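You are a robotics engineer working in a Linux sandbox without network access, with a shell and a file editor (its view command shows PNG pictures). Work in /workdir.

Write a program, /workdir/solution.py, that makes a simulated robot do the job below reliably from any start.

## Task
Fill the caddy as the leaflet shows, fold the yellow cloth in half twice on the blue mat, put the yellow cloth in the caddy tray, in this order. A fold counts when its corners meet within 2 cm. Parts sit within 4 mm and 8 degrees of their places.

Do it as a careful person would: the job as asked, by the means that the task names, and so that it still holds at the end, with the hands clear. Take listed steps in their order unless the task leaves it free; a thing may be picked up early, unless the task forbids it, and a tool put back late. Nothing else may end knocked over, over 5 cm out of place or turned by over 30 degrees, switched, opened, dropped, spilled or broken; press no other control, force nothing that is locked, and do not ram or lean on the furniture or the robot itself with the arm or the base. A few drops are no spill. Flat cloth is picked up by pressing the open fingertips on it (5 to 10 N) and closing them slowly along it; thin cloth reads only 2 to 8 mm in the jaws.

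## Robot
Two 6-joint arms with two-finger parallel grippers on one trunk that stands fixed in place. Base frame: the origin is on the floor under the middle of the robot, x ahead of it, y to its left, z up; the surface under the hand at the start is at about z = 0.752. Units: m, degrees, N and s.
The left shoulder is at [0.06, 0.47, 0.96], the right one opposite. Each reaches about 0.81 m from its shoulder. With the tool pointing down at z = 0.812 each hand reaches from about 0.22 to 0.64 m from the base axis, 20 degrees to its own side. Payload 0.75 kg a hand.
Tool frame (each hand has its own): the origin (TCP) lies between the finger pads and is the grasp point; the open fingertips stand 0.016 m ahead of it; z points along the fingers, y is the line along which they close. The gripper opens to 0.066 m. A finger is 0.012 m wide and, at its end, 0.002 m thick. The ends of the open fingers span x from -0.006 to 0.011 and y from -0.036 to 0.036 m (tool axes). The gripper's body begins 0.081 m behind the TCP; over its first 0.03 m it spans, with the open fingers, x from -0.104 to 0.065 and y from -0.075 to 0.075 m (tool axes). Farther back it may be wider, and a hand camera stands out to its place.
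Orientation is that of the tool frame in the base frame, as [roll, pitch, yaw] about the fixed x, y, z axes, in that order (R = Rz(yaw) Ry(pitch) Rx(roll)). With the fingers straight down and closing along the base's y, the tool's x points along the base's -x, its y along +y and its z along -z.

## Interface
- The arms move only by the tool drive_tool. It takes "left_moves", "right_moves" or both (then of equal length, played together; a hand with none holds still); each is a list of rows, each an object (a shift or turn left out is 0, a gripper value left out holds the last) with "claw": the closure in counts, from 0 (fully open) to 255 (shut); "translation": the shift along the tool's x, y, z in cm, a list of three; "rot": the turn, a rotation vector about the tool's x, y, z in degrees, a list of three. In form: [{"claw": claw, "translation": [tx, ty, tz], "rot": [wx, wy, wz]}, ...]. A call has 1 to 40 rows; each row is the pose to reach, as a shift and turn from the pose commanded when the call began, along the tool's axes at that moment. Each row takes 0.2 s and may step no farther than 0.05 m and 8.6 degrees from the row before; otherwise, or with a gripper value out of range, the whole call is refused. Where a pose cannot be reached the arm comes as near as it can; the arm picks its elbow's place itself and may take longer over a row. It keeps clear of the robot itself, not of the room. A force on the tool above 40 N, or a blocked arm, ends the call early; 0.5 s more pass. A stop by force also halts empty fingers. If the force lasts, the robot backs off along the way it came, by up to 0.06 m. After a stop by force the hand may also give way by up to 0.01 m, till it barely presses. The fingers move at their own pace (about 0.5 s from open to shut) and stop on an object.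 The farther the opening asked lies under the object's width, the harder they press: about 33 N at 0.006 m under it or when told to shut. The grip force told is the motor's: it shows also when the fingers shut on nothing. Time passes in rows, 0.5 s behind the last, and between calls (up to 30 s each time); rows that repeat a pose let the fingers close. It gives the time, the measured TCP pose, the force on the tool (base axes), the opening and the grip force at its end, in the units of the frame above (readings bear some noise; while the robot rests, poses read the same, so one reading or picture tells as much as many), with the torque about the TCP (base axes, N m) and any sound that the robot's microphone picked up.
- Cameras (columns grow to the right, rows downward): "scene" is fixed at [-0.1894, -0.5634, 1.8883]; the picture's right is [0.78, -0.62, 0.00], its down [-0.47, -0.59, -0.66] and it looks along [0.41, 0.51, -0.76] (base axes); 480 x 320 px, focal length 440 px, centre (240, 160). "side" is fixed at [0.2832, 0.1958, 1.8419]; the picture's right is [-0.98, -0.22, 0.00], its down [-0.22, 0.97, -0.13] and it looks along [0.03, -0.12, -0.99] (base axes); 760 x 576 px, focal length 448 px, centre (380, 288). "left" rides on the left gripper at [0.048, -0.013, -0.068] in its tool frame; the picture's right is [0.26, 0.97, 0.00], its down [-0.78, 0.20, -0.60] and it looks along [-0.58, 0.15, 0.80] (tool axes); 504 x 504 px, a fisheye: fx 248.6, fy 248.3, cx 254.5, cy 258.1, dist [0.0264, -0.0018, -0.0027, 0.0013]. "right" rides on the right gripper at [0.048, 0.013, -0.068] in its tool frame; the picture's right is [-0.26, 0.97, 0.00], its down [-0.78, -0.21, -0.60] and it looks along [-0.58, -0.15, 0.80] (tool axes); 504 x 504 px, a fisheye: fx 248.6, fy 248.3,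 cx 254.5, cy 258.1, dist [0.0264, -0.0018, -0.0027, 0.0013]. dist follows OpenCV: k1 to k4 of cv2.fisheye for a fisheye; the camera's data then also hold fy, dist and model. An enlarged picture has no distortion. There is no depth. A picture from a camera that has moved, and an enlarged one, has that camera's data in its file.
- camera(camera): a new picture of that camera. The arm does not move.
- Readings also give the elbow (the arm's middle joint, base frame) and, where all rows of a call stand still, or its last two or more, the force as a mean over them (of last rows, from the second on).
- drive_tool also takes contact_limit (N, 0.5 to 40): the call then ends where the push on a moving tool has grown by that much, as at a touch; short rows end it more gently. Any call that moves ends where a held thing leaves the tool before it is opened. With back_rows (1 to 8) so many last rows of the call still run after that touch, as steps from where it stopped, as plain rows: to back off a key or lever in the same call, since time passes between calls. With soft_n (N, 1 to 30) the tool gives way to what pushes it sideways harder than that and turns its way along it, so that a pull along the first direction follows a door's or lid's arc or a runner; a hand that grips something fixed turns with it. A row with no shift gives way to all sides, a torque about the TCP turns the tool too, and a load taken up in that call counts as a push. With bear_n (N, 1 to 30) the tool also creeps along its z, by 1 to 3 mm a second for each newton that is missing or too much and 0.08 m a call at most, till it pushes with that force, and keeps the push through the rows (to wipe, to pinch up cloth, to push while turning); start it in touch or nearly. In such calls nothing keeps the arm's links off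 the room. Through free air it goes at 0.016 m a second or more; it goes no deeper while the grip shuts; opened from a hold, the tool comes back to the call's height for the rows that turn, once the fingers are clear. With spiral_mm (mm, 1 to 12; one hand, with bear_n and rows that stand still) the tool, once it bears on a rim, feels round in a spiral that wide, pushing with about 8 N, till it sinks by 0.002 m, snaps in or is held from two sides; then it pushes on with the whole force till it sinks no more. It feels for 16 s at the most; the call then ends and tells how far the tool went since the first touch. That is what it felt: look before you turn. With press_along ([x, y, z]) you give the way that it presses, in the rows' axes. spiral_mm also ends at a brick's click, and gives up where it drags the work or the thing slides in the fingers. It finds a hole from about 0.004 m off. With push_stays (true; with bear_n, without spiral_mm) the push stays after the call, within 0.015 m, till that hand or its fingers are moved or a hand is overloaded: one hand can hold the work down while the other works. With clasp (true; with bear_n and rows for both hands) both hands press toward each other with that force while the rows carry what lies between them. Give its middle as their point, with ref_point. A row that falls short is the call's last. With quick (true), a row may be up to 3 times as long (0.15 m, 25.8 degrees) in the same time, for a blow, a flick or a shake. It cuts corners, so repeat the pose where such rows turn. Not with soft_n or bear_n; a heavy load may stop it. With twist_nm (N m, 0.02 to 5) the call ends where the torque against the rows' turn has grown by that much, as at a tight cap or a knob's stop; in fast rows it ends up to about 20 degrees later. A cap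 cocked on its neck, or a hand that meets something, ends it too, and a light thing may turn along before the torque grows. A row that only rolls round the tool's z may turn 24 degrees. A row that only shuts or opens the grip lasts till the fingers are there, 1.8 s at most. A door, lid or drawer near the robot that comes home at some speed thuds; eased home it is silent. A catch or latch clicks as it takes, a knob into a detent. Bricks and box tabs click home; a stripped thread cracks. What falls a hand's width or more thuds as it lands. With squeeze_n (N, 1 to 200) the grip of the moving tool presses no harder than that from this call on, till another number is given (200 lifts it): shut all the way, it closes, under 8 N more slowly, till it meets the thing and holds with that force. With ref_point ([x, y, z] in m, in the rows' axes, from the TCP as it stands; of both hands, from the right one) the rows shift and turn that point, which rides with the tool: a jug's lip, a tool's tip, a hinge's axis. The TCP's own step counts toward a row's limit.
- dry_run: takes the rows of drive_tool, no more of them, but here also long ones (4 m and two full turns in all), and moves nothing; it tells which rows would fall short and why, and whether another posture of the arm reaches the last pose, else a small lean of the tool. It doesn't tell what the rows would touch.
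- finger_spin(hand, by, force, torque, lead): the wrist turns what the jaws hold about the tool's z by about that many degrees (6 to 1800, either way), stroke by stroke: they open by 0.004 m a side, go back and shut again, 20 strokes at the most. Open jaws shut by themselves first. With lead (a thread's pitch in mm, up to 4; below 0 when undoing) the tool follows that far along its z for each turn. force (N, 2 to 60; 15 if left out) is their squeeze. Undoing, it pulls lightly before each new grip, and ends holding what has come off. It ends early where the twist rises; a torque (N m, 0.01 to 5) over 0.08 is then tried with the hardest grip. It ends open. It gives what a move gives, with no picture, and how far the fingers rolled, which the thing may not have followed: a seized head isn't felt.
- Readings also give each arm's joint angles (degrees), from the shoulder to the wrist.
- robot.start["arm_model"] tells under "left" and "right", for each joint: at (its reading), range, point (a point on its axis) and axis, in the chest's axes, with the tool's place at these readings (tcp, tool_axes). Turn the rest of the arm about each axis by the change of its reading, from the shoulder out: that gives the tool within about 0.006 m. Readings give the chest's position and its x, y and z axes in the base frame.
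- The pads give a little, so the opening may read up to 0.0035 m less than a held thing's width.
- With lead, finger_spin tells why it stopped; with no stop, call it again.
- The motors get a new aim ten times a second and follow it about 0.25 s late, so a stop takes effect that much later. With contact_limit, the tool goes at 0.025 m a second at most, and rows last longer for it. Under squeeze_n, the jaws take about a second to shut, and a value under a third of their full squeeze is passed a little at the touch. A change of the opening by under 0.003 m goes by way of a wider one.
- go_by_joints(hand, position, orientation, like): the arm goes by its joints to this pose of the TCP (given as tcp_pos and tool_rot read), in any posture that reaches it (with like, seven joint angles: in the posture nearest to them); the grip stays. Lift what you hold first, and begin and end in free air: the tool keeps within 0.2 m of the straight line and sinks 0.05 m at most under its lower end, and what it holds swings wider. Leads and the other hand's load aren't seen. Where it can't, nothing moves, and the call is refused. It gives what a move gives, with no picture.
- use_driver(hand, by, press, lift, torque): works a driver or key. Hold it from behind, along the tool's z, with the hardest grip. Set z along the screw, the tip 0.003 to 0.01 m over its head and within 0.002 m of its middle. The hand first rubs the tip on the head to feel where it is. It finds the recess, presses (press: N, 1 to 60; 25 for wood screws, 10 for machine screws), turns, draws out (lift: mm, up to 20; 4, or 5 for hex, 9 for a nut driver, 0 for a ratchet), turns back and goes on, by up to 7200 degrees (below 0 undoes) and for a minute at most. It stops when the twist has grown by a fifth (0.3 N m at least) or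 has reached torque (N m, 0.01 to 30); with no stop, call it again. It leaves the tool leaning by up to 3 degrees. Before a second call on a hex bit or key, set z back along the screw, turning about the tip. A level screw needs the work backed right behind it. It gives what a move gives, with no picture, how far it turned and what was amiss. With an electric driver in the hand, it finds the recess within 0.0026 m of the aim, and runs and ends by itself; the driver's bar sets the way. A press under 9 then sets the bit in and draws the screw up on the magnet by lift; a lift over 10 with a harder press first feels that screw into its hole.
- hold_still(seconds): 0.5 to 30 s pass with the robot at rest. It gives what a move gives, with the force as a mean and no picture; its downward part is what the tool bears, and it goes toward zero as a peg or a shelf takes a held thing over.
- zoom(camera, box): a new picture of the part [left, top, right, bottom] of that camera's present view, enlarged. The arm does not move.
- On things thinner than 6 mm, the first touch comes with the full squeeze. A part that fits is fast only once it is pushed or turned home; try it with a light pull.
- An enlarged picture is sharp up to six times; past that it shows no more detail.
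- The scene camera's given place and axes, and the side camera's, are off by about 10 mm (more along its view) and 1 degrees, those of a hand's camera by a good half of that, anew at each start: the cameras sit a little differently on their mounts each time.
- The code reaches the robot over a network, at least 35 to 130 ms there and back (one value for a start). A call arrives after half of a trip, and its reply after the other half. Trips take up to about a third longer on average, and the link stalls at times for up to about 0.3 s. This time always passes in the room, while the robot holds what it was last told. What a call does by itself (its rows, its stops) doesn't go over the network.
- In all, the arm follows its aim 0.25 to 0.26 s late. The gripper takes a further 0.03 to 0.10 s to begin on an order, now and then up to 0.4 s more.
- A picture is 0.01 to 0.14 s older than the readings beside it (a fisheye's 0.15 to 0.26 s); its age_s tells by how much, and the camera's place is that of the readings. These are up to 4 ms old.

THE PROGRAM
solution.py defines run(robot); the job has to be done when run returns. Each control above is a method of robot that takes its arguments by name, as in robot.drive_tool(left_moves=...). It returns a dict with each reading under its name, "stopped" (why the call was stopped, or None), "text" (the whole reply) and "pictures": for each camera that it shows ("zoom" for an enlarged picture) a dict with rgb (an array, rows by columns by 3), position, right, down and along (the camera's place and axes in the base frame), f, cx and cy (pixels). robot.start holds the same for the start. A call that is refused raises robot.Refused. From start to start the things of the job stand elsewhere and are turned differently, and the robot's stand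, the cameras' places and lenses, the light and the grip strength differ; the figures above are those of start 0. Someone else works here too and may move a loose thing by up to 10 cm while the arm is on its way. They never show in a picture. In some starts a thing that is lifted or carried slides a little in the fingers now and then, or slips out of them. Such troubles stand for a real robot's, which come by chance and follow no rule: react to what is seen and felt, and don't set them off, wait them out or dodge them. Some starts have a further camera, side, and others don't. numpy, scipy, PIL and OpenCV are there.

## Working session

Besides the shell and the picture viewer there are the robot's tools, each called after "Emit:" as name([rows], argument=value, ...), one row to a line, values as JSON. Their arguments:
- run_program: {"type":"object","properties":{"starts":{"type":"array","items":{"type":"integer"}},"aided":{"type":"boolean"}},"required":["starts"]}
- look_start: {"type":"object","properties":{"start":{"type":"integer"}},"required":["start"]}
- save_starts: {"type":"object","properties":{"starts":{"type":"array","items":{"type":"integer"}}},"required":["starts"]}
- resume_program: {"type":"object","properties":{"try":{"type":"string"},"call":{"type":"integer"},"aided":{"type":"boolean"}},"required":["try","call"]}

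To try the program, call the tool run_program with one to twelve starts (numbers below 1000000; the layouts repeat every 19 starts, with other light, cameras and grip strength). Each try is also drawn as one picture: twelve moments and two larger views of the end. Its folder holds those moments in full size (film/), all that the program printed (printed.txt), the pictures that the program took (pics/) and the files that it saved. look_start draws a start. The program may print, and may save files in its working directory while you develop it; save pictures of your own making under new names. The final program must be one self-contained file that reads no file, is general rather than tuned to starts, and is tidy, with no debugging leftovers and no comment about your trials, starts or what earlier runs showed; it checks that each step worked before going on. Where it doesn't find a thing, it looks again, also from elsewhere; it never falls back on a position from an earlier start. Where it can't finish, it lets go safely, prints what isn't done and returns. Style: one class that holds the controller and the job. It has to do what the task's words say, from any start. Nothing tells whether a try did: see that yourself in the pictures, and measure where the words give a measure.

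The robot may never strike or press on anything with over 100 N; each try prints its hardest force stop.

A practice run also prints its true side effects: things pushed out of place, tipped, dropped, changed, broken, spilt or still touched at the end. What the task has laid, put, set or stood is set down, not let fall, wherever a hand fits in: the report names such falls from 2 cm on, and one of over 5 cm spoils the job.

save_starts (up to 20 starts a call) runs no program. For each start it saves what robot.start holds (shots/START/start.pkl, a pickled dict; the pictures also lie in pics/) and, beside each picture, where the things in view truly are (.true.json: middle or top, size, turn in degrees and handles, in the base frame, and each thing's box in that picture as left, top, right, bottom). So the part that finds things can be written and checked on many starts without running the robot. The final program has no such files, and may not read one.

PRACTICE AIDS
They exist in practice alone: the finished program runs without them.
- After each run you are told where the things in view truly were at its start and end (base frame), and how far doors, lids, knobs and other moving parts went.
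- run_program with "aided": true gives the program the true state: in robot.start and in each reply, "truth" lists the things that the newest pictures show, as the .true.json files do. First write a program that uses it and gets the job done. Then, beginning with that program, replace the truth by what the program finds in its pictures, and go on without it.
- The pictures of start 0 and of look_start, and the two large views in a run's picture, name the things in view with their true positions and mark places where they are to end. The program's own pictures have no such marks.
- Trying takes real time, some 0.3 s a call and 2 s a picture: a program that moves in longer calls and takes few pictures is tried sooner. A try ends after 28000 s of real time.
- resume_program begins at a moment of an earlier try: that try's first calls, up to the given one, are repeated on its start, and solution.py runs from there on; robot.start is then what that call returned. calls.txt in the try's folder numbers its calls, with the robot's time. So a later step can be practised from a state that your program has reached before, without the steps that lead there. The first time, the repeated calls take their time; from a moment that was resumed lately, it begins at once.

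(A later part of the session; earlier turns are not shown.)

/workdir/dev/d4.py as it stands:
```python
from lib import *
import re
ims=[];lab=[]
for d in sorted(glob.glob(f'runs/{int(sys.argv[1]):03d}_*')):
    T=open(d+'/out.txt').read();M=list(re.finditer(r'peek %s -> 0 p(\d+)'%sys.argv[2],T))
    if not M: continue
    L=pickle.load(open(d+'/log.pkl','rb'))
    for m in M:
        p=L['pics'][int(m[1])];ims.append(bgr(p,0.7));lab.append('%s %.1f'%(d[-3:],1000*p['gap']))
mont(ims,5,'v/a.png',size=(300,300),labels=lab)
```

```bash
cd /workdir && cat src/i_fold.py src/z_run.py dev/cl4.py dev/e35.py
```

```text
    # Folding the cloth

    def near_ends(self, picture, rim, attempt):
        """The places of two tips on the cloth's near side, one for each hand, after bringing them within reach; or None."""
        ends = [rim[np.argmax(rim @ along(way))] for way in (150, -150)]
        if self.poor_rounds < 2 and self.reach("right", ends[1]) > 0.62 and self.reach("left", ends[1]) < 0.6:
            self.draw_out(ends[1], along(-125), self.near_right())
            picture, rim = self.find_cloth()
            ends = [rim[np.argmax(rim @ along(way))] for way in (150, -150)]
        if self.poor_rounds < 2 and ends[0][1] - ends[1][1] > 0.12 and max(map(self.reach, HANDS, ends)) < 0.62:
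            return ends
        self.poor_rounds = 0
        return self.spread(picture, rim, attempt)

    def take_ends(self, ends):
        """Take one tip of the cloth into each hand, the left one making room for the right; gives the tips as they lay."""
        left = self.take_tip("left", ends[0], along(140), -135)
        apart = self.tip("left")[:2] - ends[1]
        if left and np.linalg.norm(apart) < 0.235:
            self.carry({"left": [(at(ends[1] + 0.245 * unit(apart), 0.81), -140)]}, pace=0.02, rest=1)
        right = left and self.take_tip("right", ends[1], along(-140), 135)
        if not right:
            raise RuntimeError("a corner of the cloth could not be taken")
        return left, right

    def fold_once(self, ends):
        """Draw the cloth out flat by two tips and, if all four corners are flat, fold it; tells if it came to that."""
        self.poor_rounds += 1
        held = self.take_ends(ends)
        span = self.stretch(FOLD_Y, CORNER_SPAN)
        self.trail(FOLD_Y, span, 0.28, 0.1)
        self.carry(self.pair(FOLD_Y, span, (0.055, 0.857, 100), (0.01, 0.862, 110)), pace=0.02, rest=2)
        tips = [tip_near(self.look(hand), np.array([-0.14, FOLD_Y + SIDE[hand] * CLOTH_SIDE / 2]), along(135 * SIDE[hand]), 0.2)
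                for hand in HANDS]
        self.trailing = held, tips
        astray = max(flaw(tips), *(abs(tip.xy[0] + 0.145) / 0.035 for tip in tips))
        if astray < 1.8:
            self.poor_rounds, self.good_rounds = 0, self.good_rounds + 1
        if max(flaw(held), astray) > min(0.8 + 0.15 * self.good_rounds, 2):
            self.lay_down(FOLD_Y, span)
            return False
        self.lay_on(held, tips)
        return True

    def lay_on(self, held, tips):
        """Lay the two held corners on the two that lie on the mat."""
        turn = heading(tips[0].xy - tips[1].xy) - 90
        inward = {hand: along(turn - 45 * SIDE[hand]) for hand in HANDS}
        allowance = 0.006 * along(turn) + 0.004 * along(turn + 90)
        goals = {hand: (at(tip.xy + allowance + corner.tab * inward[hand], MAT_TOP + 0.008), turn - 135 * SIDE[hand])
                 for hand, corner, tip in zip(HANDS, held, tips)}
        self.carry({hand: [(goal + at(back * along(turn), height), yaw + SIDE[hand] * short) for back, height, short in (
            (0.07, 0.06, 10), (0.025, 0.022, 0), (0, 0, 0))] for hand, (goal, yaw) in goals.items()}, pace=0.018, rest=1)
        self.settle({hand: self.tip_pose(hand, *goal) for hand, goal in goals.items()}, 0.0015)
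        self.release({hand: -0.025 * way for hand, way in inward.items()}, 0.022, -0.002)
        self.lowest, self.ledge = [tip.xy - 0.004 * inward[hand] for hand, tip in zip(HANDS, tips)], np.zeros(2)
        self.cloth_at = (tips[0].xy + tips[1].xy) / 2 + CLOTH_SIDE / 4 * along(turn)

    def look_at_layers(self, hand, corner, outs, layers):
        """Look closely at a corner of the folded cloth, whose sides face two ways; gives what layer_corners does."""
        middle = corner - 0.018 * outs.sum(0)
        self.look_at(hand, middle, 0.18, 0)
        picture = self.close_up(hand, at(middle, MAT_TOP), 0.07)
        corner = tip_near(picture, corner, outs.sum(0), 0.05).xy
        return layer_corners(picture, corner, outs, ground(corner, self.caddy) + 0.002 * layers)

    def even_corner(self, hand, corner, outs, layers, lowest, short, within, press=False):
        """Slide the top layer until it ends a little short of the lowest one at a corner; gives how far apart the layers end."""
        self.make_room(hand)
        for strokes in range(4):
            outer, top, askew = self.look_at_layers(hand, corner, outs, layers)
            if strokes == 0 and (lowest is None or np.linalg.norm(outer - lowest) > 0.035):
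                lowest = outer - self.ledge @ outs
            elif strokes == 0:
                # The lowest layer's corner, seen before the fold, may now be hidden under the others.
                lowest = outer - np.maximum(outs @ (outer - lowest), 0) * ((outs @ (outer - top) < 0.002) | (layers > 2)) @ outs
            shift = lowest - np.asarray(short) @ outs - top
            if np.linalg.norm(shift) > 0.045:
                return np.inf
            if strokes == 3 or np.linalg.norm(shift) < within and (strokes or not press):
                break
            self.stroke(hand, top, -unit(outs.sum(0)), shift, layers)
        self.ledge = np.maximum(outs @ (outer - lowest), 0) * press
        return max(np.linalg.norm(top - lowest) + 0.003, np.linalg.norm(outer - top), np.linalg.norm(outer - lowest), askew * 0.8 * press)

    def in_tray(self, corners):
        middle, yaw = self.tray()
        return np.abs((corners - middle) @ along([yaw, yaw + 90])).max() < 0.1

    def folded(self, picture, rim, folds):
        """The cloth's four corners if it lies as a rectangle folded once or twice whose layers can be evened, else None."""
        corners = four_corners(rim)
        sides = np.linalg.norm(corners - np.roll(corners, -1, 0), axis=1)
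        self.measured = sides, misshape(rim, corners)
        if np.abs(sides - CLOTH_SIDE / np.tile([folds, 2], 2)).max() > 0.03 or misshape(rim, corners) > 0.025:
            return None
        near = heading(corners[0] - corners[1]) + 90
        left, right, far = (along([near + first, near + second]).T for first, second in ((0, -90), (0, 90), (180, -90)))
        if folds == 1:
            neat = (self.even_corner("left", corners[0], left, 2, self.lowest[0], (0, -0.002), 0.008) < 0.016
                    and self.even_corner("right", corners[1], right, 2, self.lowest[1], (0, 0.003), 0.006) < 0.016)
            return corners if neat else None
        picture, z = self.close_up(picture["camera"], at(rim.mean(0), MAT_TOP), 0.11), ground(rim.mean(0), self.caddy) + 0.005
        if creased(picture, corners, z):
            return None
        hand, apart = HANDS[int(corners[0, 1] < -0.1)], np.linalg.norm(np.subtract(*layer_corners(picture, corners[3], far, z)[:2]))
        self.measured = sides, apart
        if hand == "left" and apart > 0.012:
            apart = self.even_corner(hand, corners[3], far, 4, corners[3], (0, 0), 0.008)
        short = 0.004 * (self.lowest is None)
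        neat = apart < 0.021 and self.even_corner(hand, corners[0], left, 4, self.lowest, (short, short), 0.007, True) < self.neat
        return corners if neat else None

    def take_side(self, ends, layers, way, bite):
        """Scoop up the right side of the folded cloth some way from its near end; gives its heading and the spot, or None."""
        self.make_room("right")
        yaw, picture = heading(ends[1] - ends[0]), self.look_at("right", ends.mean(0), 0.2, 0)
        near, far = (tip_near(picture, xy, along(yaw - turn), 0.06).xy for xy, turn in zip(ends, (135, 45)))
        yaw = heading(far - near)
        spot, out = near + way * along(yaw), along(yaw - 90)
        rim = (cloth_outline(picture) - spot) @ np.array([along(yaw), out]).T
        spot = spot + out * rim[(np.abs(rim) < [0.008, 0.03]).all(1), 1].max(initial=-0.01)
        return (yaw, spot) if self.scoop("right", spot, -out, yaw, bite, layers) else None

    def fold_again(self, corners):
        """Draw the strip by its right end till the left one is within reach, and lay the one on the other; tells if it did."""
        way, bite = self.grips[self.regrips % len(self.grips)]
        self.regrips += 1
        grip = self.take_side(corners[1:3], 2, way, bite)
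        if not grip or self.gap("right") < 0.0024:
            self.follow({"right": [raised(self.pose("right"), -0.01)]}, pace=0.008)
            self.release({"right": np.array([0, -0.03])}, 0.024, 0)
            return False
        (first, spot), yaw, tab = grip, self.yaw("right"), bite - 0.008
        pull = np.array([0, max(self.shoulder("right")[1] + 0.52, -0.012) - corners[0, 1]])
        start = at(spot + (bite - self.slip) * along(first + 90), MAT_TOP)
        # Leaning over towards the strip, the hand keeps the free corners from falling back.
        self.carry_poses({"right": [self.leaned("right", start + at(shift, height), frame(yaw, self.roll, -90)) for shift, height in (
            (0.15 * pull, 0.06), (pull + [0, 0.046], 0.1))]}, pace=0.02, rest=1)
        ends = corners[[0, 3]] + pull
        picture = self.look_at("left", ends.mean(0) + [0, 0.03], 0.2, 0)
        near, far = (tip_near(picture, xy, along(first + turn), 0.06).xy for xy, turn in zip(ends, (135, 45)))
        self.park("left")
        last = heading(far - near)
        onward, yaw = along(last + 90), yaw + last - first
        end = at(near + (way - 0.003) * along(last) - tab * onward, MAT_TOP + 0.012)
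        path = [self.leaned("right", end + at(-short * onward, height), frame(yaw, self.roll * min(short / 0.07, 1), -90))
                for short, height in ((0.125, 0.105), (0.07, 0.062), (0.025, 0.022), (0, 0))]
        self.carry_poses({"right": path}, pace=0.02, rest=1)
        self.settle({"right": path[-1]}, 0.002, 2)
        self.release({"right": (tab + 0.014) * onward}, 0.024, 0.003)
        self.cloth_at, self.lowest = (near + far) / 2 - CLOTH_SIDE / 4 * onward, near + 0.002 * along(last + 135)
        return True

    def tray(self):
        """The middle of the tray's floor and the caddy's heading."""
        origin, axes = self.caddy
        return origin[:2] + axes[:2, :2] @ TRAY_MIDDLE, heading(axes[:, 0])

    def stow(self, corners):
        """Take the folded cloth by its closed side and draw it over the tray's rim onto its floor."""
        self.locate_caddy()
        self.lowest, bite = None, self.stow_bite
        grip = self.take_side(corners[1:3], 4, CLOTH_SIDE / 4, bite)
        if not grip:
            return
        start, axes, (middle, last) = self.tip("right"), self.pose("right")[1], self.tray()
        first, tab, onward = grip[0], bite - 0.008 - self.slip, along(last - 90)
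        way = [(at(start[:2] + 0.005 * along(first - 90), 0.79), axes)]
        way += [(at(middle + ahead * onward, z), rot(UP * np.radians(last - first)) @ axes) for ahead, z in (
            (-0.125, 0.805), (-0.06, 0.805), (0, 0.795), (0.07 - tab, 0.78), (0.08 - tab, 0.768))
                if ahead > min((start[:2] - middle) @ onward, 0.01)]
        self.carry_poses({"right": [self.leaned("right", *step) for step in way]}, pace=0.015, rest=1)
        self.release({"right": (tab + 0.008) * onward}, 0.024, 0.007)
        self.cloth_at = middle

    def fold_and_stow(self):
        """Work on the cloth step by step, each chosen by a new look at it, until it lies folded twice in the tray."""
        folds = self.poor_rounds = self.good_rounds = self.regrips = 0
        for attempt in range(self.attempts):
            try:
                picture, rim = self.find_cloth(0.3 if folds else 0.38)
                corners = self.folded(picture, rim, folds) if folds else None
                if corners is None and folds:
                    folds = self.regrips = 0
                    self.fetch(picture, rim, attempt)
                elif corners is None:
                    ends = self.near_ends(picture, rim, attempt)
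                    folds = int(bool(ends) and self.fold_once(ends))
                elif folds == 1:
                    folds += self.fold_again(corners)
                elif not self.in_tray(corners):
                    self.stow(corners)
                else:
                    return
            except (RuntimeError, self.robot.Refused) as trouble:
                print(trouble)
                self.poor_rounds += 1
                self.put_cloth_down()
        raise RuntimeError("the cloth does not lie folded twice in the tray")

    # The whole job

    def work(self):
        """Do the steps in their order, end with the hands clear, and print what is not done."""
        steps = [("getting ready", self.get_ready), ("filling the caddy", self.fill_caddy),
                 ("folding the cloth and putting it in the tray", self.fold_and_stow)]
        while steps:
            try:
                steps[0][1]()
            except (RuntimeError, self.robot.Refused) as trouble:
                print(f"{trouble}; not done: {', '.join(name for name, _ in steps)}")
                break
            del steps[0]
        with suppress(RuntimeError, self.robot.Refused):
            self.put_cloth_down()


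def run(robot):
    CaddyJob(robot).work()
def cl(j,c=(0.0,0.06),half=0.28,tag='',keep=False):
    j.top(c,half)
    if not keep: j.pics.pop()
    if not j.truth: return
    c=j.truth['yellow cloth'];C=np.array(c['own_corners'])-j.origin();D=np.linalg.norm(C[:,None]-C,axis=-1)
    say('  cloth',tag,mm(C).round().astype(int).tolist(),'d',mm(D[np.triu_indices(4,1)]).round().astype(int).tolist(),c['lies_open'],c['top_z']);return C


import re
def print(*a): say('ERR',*[str(x)[:200] for x in a])
CaddyJob.attempts=24;CaddyJob.step={1:0.002,2:0.002,4:0.004};CaddyJob.slip=0;CaddyJob.slips=[];CaddyJob.order=None;CaddyJob.neat=0.016
traced('scoop',lambda j,r,h,xy,u,*a:(r,mm(xy).round().tolist(),round(heading(u)),'tilt',int(np.degrees(np.arccos(-j.pose(h)[1][2,2]))),j.gap(h),j.now[h+'_gripper_force'],'slip',mm(j.slips).round().astype(int).tolist(),a[1:]))
traced('stretch',lambda j,r,*a:(int(mm(r)),int(mm(j.span()))));traced('hanging_length',lambda j,r,*a:int(mm(r)))
traced('fold_once',lambda j,r,*a:(r,[(mm(t.xy).round().astype(int).tolist(),int(t.angle)) for t in j.trailing[1]],'held',[int(t.angle) for t in j.trailing[0]],[round(float(flaw(t)),1) for t in j.trailing]))
traced('folded',lambda j,r,*a:(r is not None,mm(j.measured[0]).round().tolist(),float(mm(j.measured[1]))))
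traced('fetch');traced('even_corner',lambda j,r,*a:int(mm(min(r,0.999))));traced('stroke',lambda j,r,h,c,u,s,l:mm(s).round().astype(int).tolist())
def rel(j,tag,fresh=False):
    if fresh and j.truth: C=np.array(j.truth['yellow cloth']['own_corners'])-j.origin()
    elif fresh: return
    else: C=cl(j,tag=tag)
    if j.order is None or C is None: return
    C=C[j.order];f=lambda v:'(%d,%d,%d)'%tuple(mm(v).round())
    if abs(C[0,1]-C[3,1])>0.15: say('REL',tag,'L',f(C[1]-C[0]),'R',f(C[2]-C[3]))
    else: say('REL',tag,*[f(c-C[0]) for c in C[1:]],'max',int(mm(np.linalg.norm(C[:,None]-C,axis=-1).max())))
    return C
def after(name,fn):
    base=getattr(Dbg,name)
    def f(j,*a,**k):
        r=base(j,*a,**k);fn(j,tag=name);return r
    setattr(Dbg,name,f)
for n in('draw_out','spread','fold_once','put_cloth_down'): after(n,cl)
for n in('fold_again','stow'): after(n,rel)
_lo=Dbg.lay_on
def lo(j,*a):
    C=cl(j,tag='_lay')
    if C is not None:
        k=np.argsort(C[:,2]);b=k[:2][np.argsort(-C[k[:2],1])];t=k[2:][np.argsort(-C[k[2:],1])];j.order=[b[0],t[0],t[1],b[1]]
    _lo(j,*a)
Dbg.lay_on=lo
def peek(j,tag):
    j.close_up('right',j.tip('right'),0.085);say('%6.1f peek %s -> 0 p%d'%(j.now['time_s'],tag,len(j.pics)-1))
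_re=Dbg.release
def re_(j,*a,**k):
    if traceback.extract_stack()[-2].name in('fold_again','stow'): peek(j,'end');rel(j,'_held',True)
    _re(j,*a,**k)
Dbg.release=re_
_ll=Dbg.look_at_layers
def ll(j,hand,corner,outs,layers):
    r=_ll(j,hand,corner,outs,layers);n=len(j.pics)-1;tag='one' if layers==2 else 'raw';j.pics[n]['corners']=rel(j,tag,True)
    say('%6.1f shots %s -> 0 p%d'%(j.now['time_s'],tag,n));say('SEEN',hand[0],mm(outs@(r[0]-r[1])).round().astype(int).tolist(),int(mm(r[2])));return r
Dbg.look_at_layers=ll
_fo=Dbg.folded
def fo(j,picture,rim,folds):
    j.close_up(j.pics[-1]['camera'],at(rim.mean(0),MAT_TOP),0.2/folds+0.01);say('%6.1f peek whole%d -> 0 p%d'%(j.now['time_s'],folds,len(j.pics)-1))
    return _fo(j,picture,rim,folds)
Dbg.folded=fo
_ts=Dbg.take_side
def ts(j,ends,layers,*a):
    r=_ts(j,ends,layers,*a);peek(j,'grip%d'%layers);rel(j,'_grip',True);return r
Dbg.take_side=ts
_la=Dbg.look_at
def la(j,*a):
    if traceback.extract_stack()[-2].name=='fold_again': peek(j,'pull')
    return _la(j,*a)
Dbg.look_at=la
STARTS=[229,230,231,232,233,235,236,238,239,241,243,244]
def variants(j):
    m=re.search(r'start(\d+)',os.getcwd());n=int(m.group(1));k=STARTS.index(n) if n in STARTS else n%12
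    w=[0.066,0.075][k%2];j.grips=[(w,0.027),(w-0.008,0.029),(w+0.006,0.031)];j.roll=[0,25][k//2%2];j.lead=[0.005,0.008][k//6];j.step={1:0.002,2:0.002,4:[0.0035,0.0055][k//3%2]};j.inset=0.012;j.stow_bite=[0.021,0.027][(k+k//2+k//4)%2]
    say('VARIANT',n,os.getcwd(),'two',w,j.roll,j.lead,'four',j.stow_bite,j.step[4])
def experiment(j):
    if not j.placed:
        j.get_ready();j.fill_caddy();j.park(*HANDS);j.checkpoint('filled');j.dump();os.rename('log.pkl','items.pkl');del j.pics[:]
    variants(j);cl(j,tag='start');j.fold_and_stow();j.park(*HANDS);rel(j,'end')
    if j.now['time_s']-j.t0<330:
        j.fetch(*j.find_cloth(),0);j.fold_and_stow();rel(j,'end')
_fc=Dbg.find_cloth
def fc(j,*a):
    j.t0=getattr(j,'t0',j.now['time_s'])
    if j.now['time_s']-j.t0>(760 if a and a[0]<0.35 else 600): raise TimeoutError
    return _fc(j,*a)
Dbg.find_cloth=fc
```

```bash
cd /workdir && python3 dev/d4.py 45 grip2; python3 dev/r3.py 45 | cut -c1-420 | head -120
```

```text
== 229                  ~~~~~~~~~~~~^^
  File "solution.py", line 1456, in fill_caddy
    self.place(item)
    ~~~~~~~~~~^^^^^^
  File "solution.py", line 1440, in place
    raise RuntimeError(f"the {item.name} could not be put into its socket")
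RuntimeError: the lens pen could not be put into its socket


== 230 two 0.075 0 0.005 four 0.027 0.0035 .
 F1 l(7,-5,2)[4,-3]4 =8; r(0,-4,12)[6,4]0 ->[-6,-1] r(-7,-7,13)[1,2]0 =5; ok
   GRIP2 b27 gap2.3 [0,0,1,-2,-5,-3] l(4,-9,2)[2,0]3 =4; r(-11,-12,16)[0,0]1 =5; ok
   GRIP2 b29 gap9.8 [-1,-3,-2,-1,-1,-1] REJECT[234, 132, 147, 126] 19 p35
h !the cloth slipped or caughth
 F1 l(8,0,3)[0,5]14 =8; r(10,-2,6)[13,0]6 ->[-13,3] r(-5,2,1)[0,2]2 ->[8,1] r(1,2,0)[1,3]1 =5; ok
   GRIP2 b27 gap1.7 [-2,-1,4,1,-1,-1] l(8,-1,4)[3,0]9 =6; r(-8,3,1)[0,2]1 ->[31,0] r(27,-7,-3)[27,-4]5 ->[-1,7] r(25,-6,-2)[25,-3]5 =25; REJECT[284, 137, 300, 139] 8 p81
 TimeoutError
== 231               ~~~~~~~~~~~~^^
  File "solution.py", line 1456, in fill_caddy
    self.place(item)
    ~~~~~~~~~~^^^^^^
  File "solution.py", line 1440, in place
    raise RuntimeError(f"the {item.name} could not be put into its socket")
RuntimeError: the mist bottle could not be put into its socket


== 232 two 0.075 25 0.005 four 0.021 0.0055  !the cloth slipped or caughth !a corner of the cloth could not be th !the hands would meeth..
 F1 l(-3,4,4)[-6,9]17 ->[7,11] l(13,19,-4)[-7,8]17 =14; r(-30,28,0)[0,0]1 ->[28,1] r(-7,22,5)[-10,23]5 ->[6,3] r(-6,22,8)[-11,25]6 ->[6,1] r(-8,21,7)[-12,24]6 =26; REJECT[286, 127, 312, 139] 10 p52
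 TimeoutError
== 233 fill_caddy();j.park(*HANDS);j.checkpoint('filled');j.dump();os.rename('log.pkl','items.pkl');del j.pics[:]
                  ~~~~~~~~~~~~^^
  File "solution.py", line 1460, in fill_caddy
    raise RuntimeError("not all items stay in their sockets")
RuntimeError: not all items stay in their sockets


== 235 two 0.075 0 0.005 four 0.021 0.0055 h.
 F1 l(-6,-6,6)[0,4]1 =7; r(-4,1,9)[0,0]2 ->[4,6] r(-2,3,9)[0,0]3 =5; ok
   GRIP2 b27 gap2.2 [-1,-2,1,3,2,1] l(-6,-6,7)[-1,4]1 =7; r(-8,4,9)[0,0]6 =5; ok
   GRIP2 b29 gap2.2 [-1,-2,0,3,0,-1] l(-6,-7,7)[-1,4]1 =7; r(-7,2,8)[0,0]6 ->[-1,7] r(-9,4,5)[0,0]4 ->[3,6] r(-9,4,6)[0,0]4 =6; ok
   GRIP2 b31 gap2.3 [-2,-1,1,4,0,0] l(-8,-10,5)[-1,6]2 ->[2,9] l(-8,-2,5)[0,0]1 =7; r(-10,4,8)[0,0]3 =4; ok
   GRIP2 b27 gap2.0 [-2,0,2,0,-4,-4] l(-7,-4,5)[0,2]0 =6; r(-8,2,8)[0,0]4 =5; ok
   GRIP2 b29 gap2.2 [-3,-4,-1,2,2,2] l(-7,-6,5)[-1,4]0 =8; r(-5,2,7)[0,0]4 ->[-1,8] r(-6,3,7)[0,0]3 =5; ok
   GRIP2 b31 gap2.4 [0,0,1,4,0,0] (-8,-9,5)(11,24,-2)(7,12,8)m38[-4,18]2 ->[4,-11] (-8,-10,5)(10,18,-2)(6,7,8)m34[-4,20]1 ->[4,-6] (-8,-10,4)(9,18,-2)(6,6,8)m33[-4,20]1 =25; REJECT[163, 147, 150, 132] 3 p94
 TimeoutError
== 236 two 0.066 25 0.008 four 0.021 0.0035 ..
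 F1 l(4,2,13)[3,0]2 =7; r(1,4,5)[0,2]1 =5; ok
   GRIP2 b27 gap2.5 [-3,-3,-2,0,0,0] REJECT[143, 148, 135, 145] 16 p31
h !the hands would meeth
 F1 l(-28,-27,7)[0,0]0 =3; r(13,-16,0)[0,0]7 ->[-6,32] r(9,11,4)[-1,12]5 =12; ok
   GRIP2 b27 gap2.6 [-3,-7,2,2,1,1] (-31,-27,5)(2,-59,3)(-34,-53,20)m66[36,0]6 ->[36,1] (-1,0,7)(26,-37,2)(-6,-20,13)m46[11,3]1 ->[-2,-10] (-2,0,3)(28,-39,2)(-5,-22,15)m49[10,5]2 =15; (-2,0,3)(28,-39,2)(-5,-22,15)m49[-3,18]0 ->[3,-1] (-2,0,3)(26,-38,2)(-8,-19,18)m47[-6,15]1 ->[6,-4] (-2,0,3)(26,-39,2)(-8,-20,15)m48[-6,16]1 =20; REJECT[137, 150, 140, 161] 34 p80
 TimeoutError
== 238 two 0.075 25 0.008 four 0.027 0.0035 .
 F1 l(6,-4,2)[3,-1]4 =8; r(-6,-5,18)[0,0]1 ->[4,10] r(-5,1,16)[0,0]2 =5; ok
   GRIP2 b27 gap2.3 [-5,-5,2,1,2,1] l(6,-4,2)[2,-1]4 =7; r(-8,-1,18)[0,0]2 ->[0,8] r(-8,3,17)[0,0]2 =6; ok
   GRIP2 b29 gap2.7 [-5,-2,-1,1,-2,-2] (4,-5,1)(4,7,14)(12,-15,22)m29[0,30]5 ->[3,21] (-1,2,1)(3,17,0)(9,10,11)m17[-3,17]19 =17; REJECT[150, 154, 150, 135] 0 p43
h !the cloth slipped or caughth. TimeoutError
== 239 two 0.066 0 0.008 four 0.021 0.0035  !the cloth slipped or caught !the left hand was held up !the left hand was held up !the left hand was held up !the left hand was held uph...
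 F1 REJECT[298, 102, 312, 144] 9 p43
h. TimeoutError
== 241 two 0.075 0 0.008 four 0.027 0.0055 .
 F1 l(5,-3,3)[3,-2]4 =12; r(-3,1,9)[0,3]5 =6; ok
   GRIP2 b27 gap3.0 [-5,-4,-1,2,1,0] (4,-14,1)(-1,6,11)(0,-2,18)m22[-1,7]2 ->[1,-1] (7,-16,1)(-3,9,3)(-4,1,11)m27[-1,6]2 =10; ok
   GRIP4 b27 gap8.3 [-2,1,2,-3,-2,-2] (10,-16,0)(4,-1,13)(-1,-19,16)m24[-1,16]1 ->[8,2] (10,-16,0)(4,1,9)(2,-17,12)m20[2,15]2 =14; ok END (10,-16,0) (4,1,9) (2,-17,12) max 20
 !the right hand was held uph.
 F1 l(7,2,4)[4,-1]4 =12; r(-14,2,16)[0,0]2 ->[8,6] r(-13,4,13)[-1,6]3 ->[6,2] r(-12,5,14)[-2,9]2 =9; ok
   GRIP2 b27 gap2.9 [-6,-6,-1,1,0,0] (7,-6,3)(17,-30,4)(6,-18,28)m34[0,13]13 ->[2,13] (12,-3,1)(17,-21,5)(-6,5,15)m36[0,0]5 ->[6,-18] (13,-5,1)(12,-20,4)(-3,-14,25)m30[7,-2]12 ->[-5,-9] (13,-5,1)(7,-19,4)(-13,-15,20)m33[9,-3]10 =15; ok
   GRIP4 b27 gap3.9 [-3,0,0,1,0,0] TimeoutError
== 243 two 0.066 25 0.008 four 0.027 0.0055 .
 F1 l(15,0,10)[14,-3]0 ->[-14,-1] l(1,-1,9)[0,0]1 =4; r(3,3,13)[3,4]0 =8; ok
   GRIP2 b27 gap2.0 [-4,-5,3,2,1,0] l(0,-5,8)[0,1]0 =6; r(6,-4,11)[6,0]2 ->[-8,15] r(-2,9,9)[0,10]1 =10; ok
   GRIP2 b29 gap3.1 [-5,-6,-2,2,0,0] REJECT[143, 151, 140, 143] 7 p38
h !the right hand was held uph
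 F1 l(-2,-8,1)[0,0]2 =8; r(-4,1,6)[13,-3]14 ->[-13,16] r(-21,15,2)[0,2]2 ->[14,-1] r(-12,11,3)[0,6]5 =7; ok
   GRIP2 b27 gap2.0 [-2,-4,0,0,0,-1] l(-1,-8,1)[0,0]2 =7; r(-11,3,2)[0,0]6 ->[0,11] r(-10,7,3)[0,3]7 ->[1,7] r(-11,9,2)[0,4]6 ->[3,5] r(-13,11,1)[0,6]5 =7; ok
   GRIP2 b29 gap2.4 [-5,-4,-3,0,0,-1] TimeoutError
== 244 two 0.075 25 0.008 four 0.021 0.0055 ..
 F1 l(4,4,9)[3,0]0 =8; r(6,8,2)[6,0]6 ->[-6,3] r(-3,10,0)[0,0]3 =7; ok
   GRIP2 b27 gap2.2 [-5,-5,-2,2,2,2] l(3,-3,9)[2,4]1 =7; r(7,4,2)[7,-3]6 ->[-7,7] r(1,11,2)[0,0]4 =4; ok
   GRIP2 b29 gap2.1 [-5,-5,-3,0,0,0] l(2,-4,9)[1,5]2 =7; r(4,-1,1)[2,-1]4 ->[-3,10] r(1,7,2)[2,-1]3 =4; ok
   GRIP2 b31 gap4.6 [-4,-6,-2,0,0,0] (0,-4,3)(-1,13,9)(-12,9,9)m18[0,5]2 ->[13,-7] (0,-4,2)(3,13,10)(-1,3,5)m19[-1,12]0 =15; ok
   GRIP4 b21 gap2.4 [1,2,-1,1,2,0] (-1,-6,2)(4,12,9)(-7,0,9)m19[-6,16]1 ->[14,-3] (-1,-5,2)(9,10,10)(3,2,6)m19[0,15]0 =14; ok END (-1,-5,2) (9,10,10) (3,2,6) max 19
```

View /workdir/v/a.png

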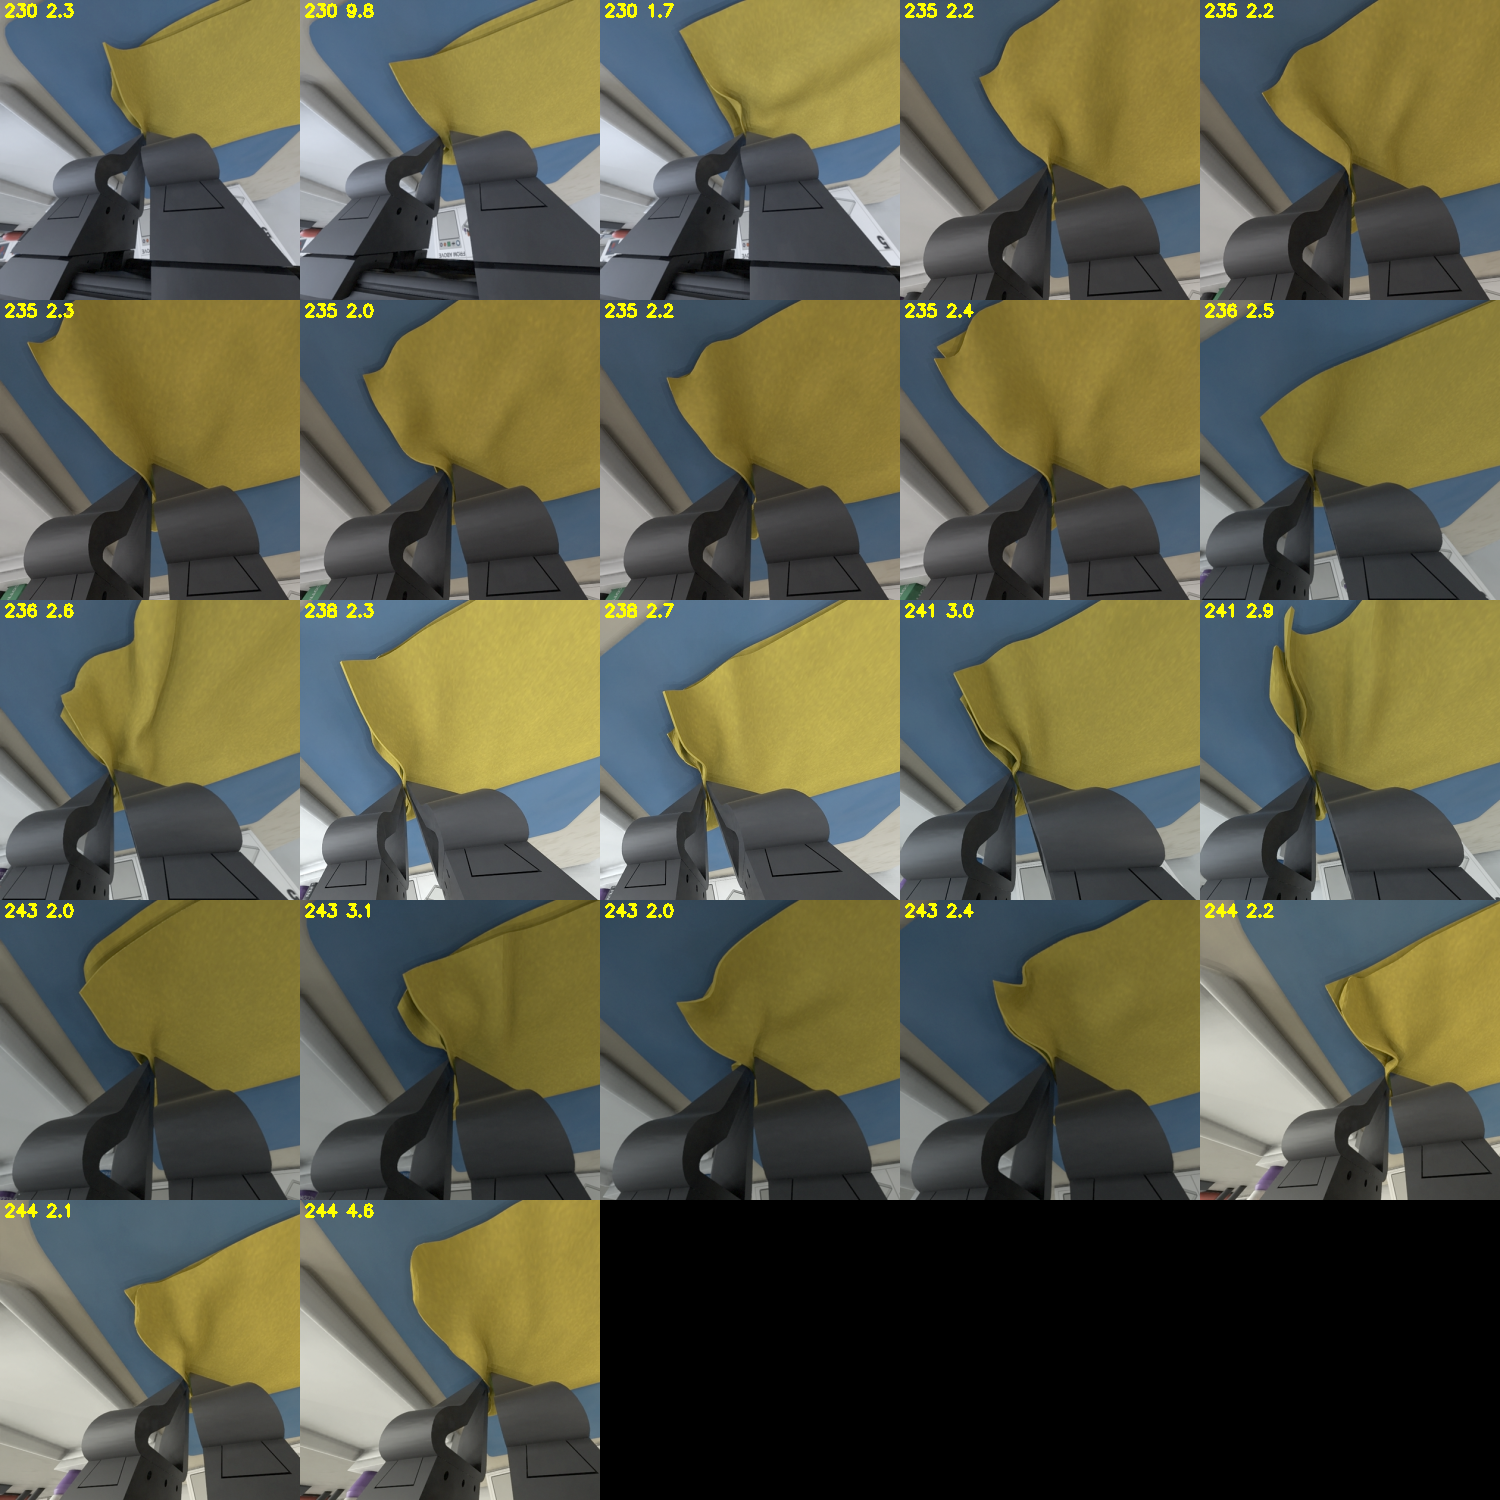

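```bash
cd /workdir && cat dev/d4.py; cat dev/f1.py; python3 dev/d4.py 43 whole2
```

```text
from lib import *
import re
ims=[];lab=[]
for d in sorted(glob.glob(f'runs/{int(sys.argv[1]):03d}_*')):
    T=open(d+'/out.txt').read();M=list(re.finditer(r'peek %s -> 0 p(\d+)'%sys.argv[2],T))
    if not M: continue
    L=pickle.load(open(d+'/log.pkl','rb'))
    for m in M:
        p=L['pics'][int(m[1])];ims.append(bgr(p,0.7));lab.append('%s %.1f'%(d[-3:],1000*p['gap']))
mont(ims,5,'v/a.png',size=(300,300),labels=lab)
from lib import *
import re
# top views of the cloth right after each fold_again (first hand picture after it)
ims=[];lab=[]
for r in sys.argv[1:]:
  for d in sorted(glob.glob(f'runs/{int(r):03d}_*')):
    if not os.path.exists(d+'/log.pkl'): continue
    T=open(d+'/out.txt').read();V=re.search(r'VARIANT.*',T)
    if not V: continue
    way=[w for w in V[0].split() if w in('0.048','0.06','0.068','0.045')]
    L=None
    for m in re.finditer(r'cloth fold_again (\[\[.*?\]\]) d (\[.*?\])(?:.*\n)+?.*? p(\d+)\n',T):
        C=np.array(eval(m[1]))/1000;dm=max(eval(m[2]))
        if dm>70: continue
        L=L or pickle.load(open(d+'/log.pkl','rb'))
        c=C.mean(0)[:2]+[0.07,-0.07];g=np.stack(np.meshgrid(np.linspace(-0.11,0.11,220),np.linspace(0.11,-0.11,220),indexing='ij'),-1)[::-1]
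        best=None
        for p in L['pics'][max(int(m[3])-2,0):int(m[3])+1]:
            if p['camera'] in HANDS:
                im=sample(bgr(p,0.7),project(p,np.dstack([g+c,np.full(g.shape[:2],0.758)])));s=((im[...,0]<0.7*im[...,1])).sum()
                if best is None or (p['n']==int(m[3]) and s>12000): best=im
        if best is not None: ims.append(best);lab.append('%s w%s d%d'%(d[-3:],way[0][3:] if way else '',dm))
mont(ims,7,'v/a.png',labels=lab)
```

View /workdir/v/a.png

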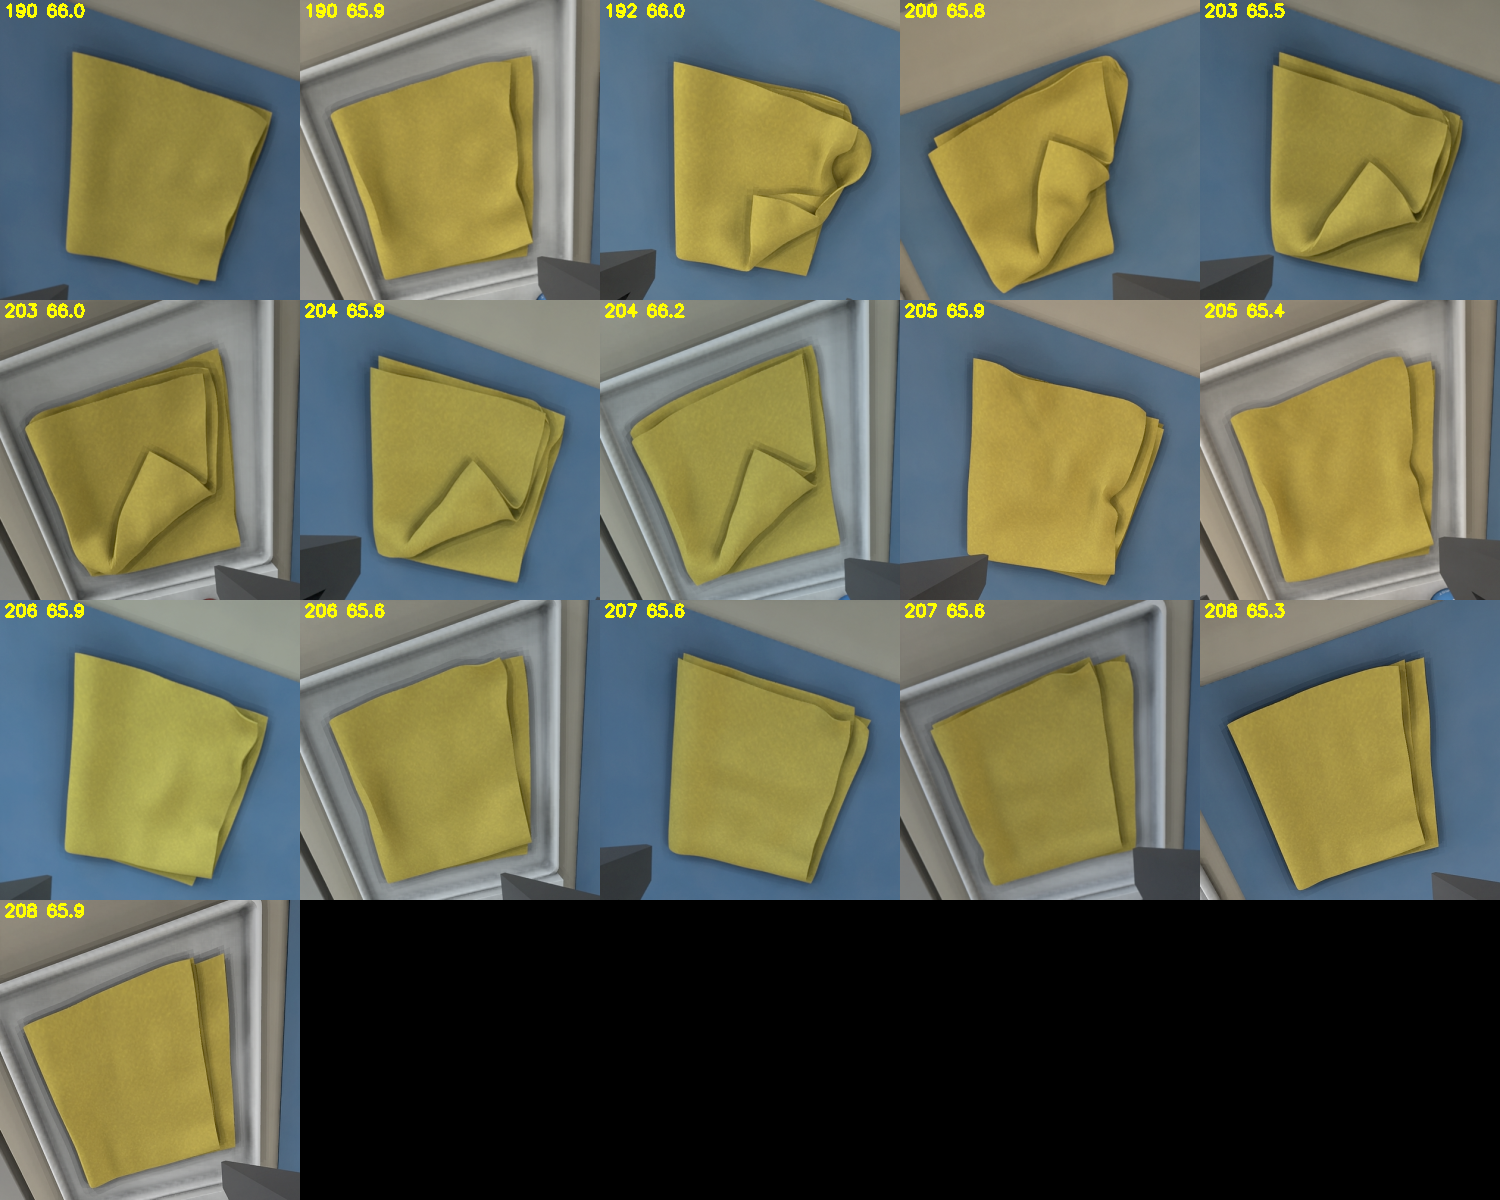

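```bash
cd /workdir && python3 dev/d4.py 45 whole2; cp v/a.png v/b.png; python3 dev/d4.py 45 pull; cp v/a.png v/c.png; python3 dev/d4.py 45 end; python3 -c "
import cv2,numpy as np
cv2.imwrite('v/a.png',np.vstack([cv2.imread('v/'+n+'.png') for n in 'ca']))"
```

```text
(no output)
```

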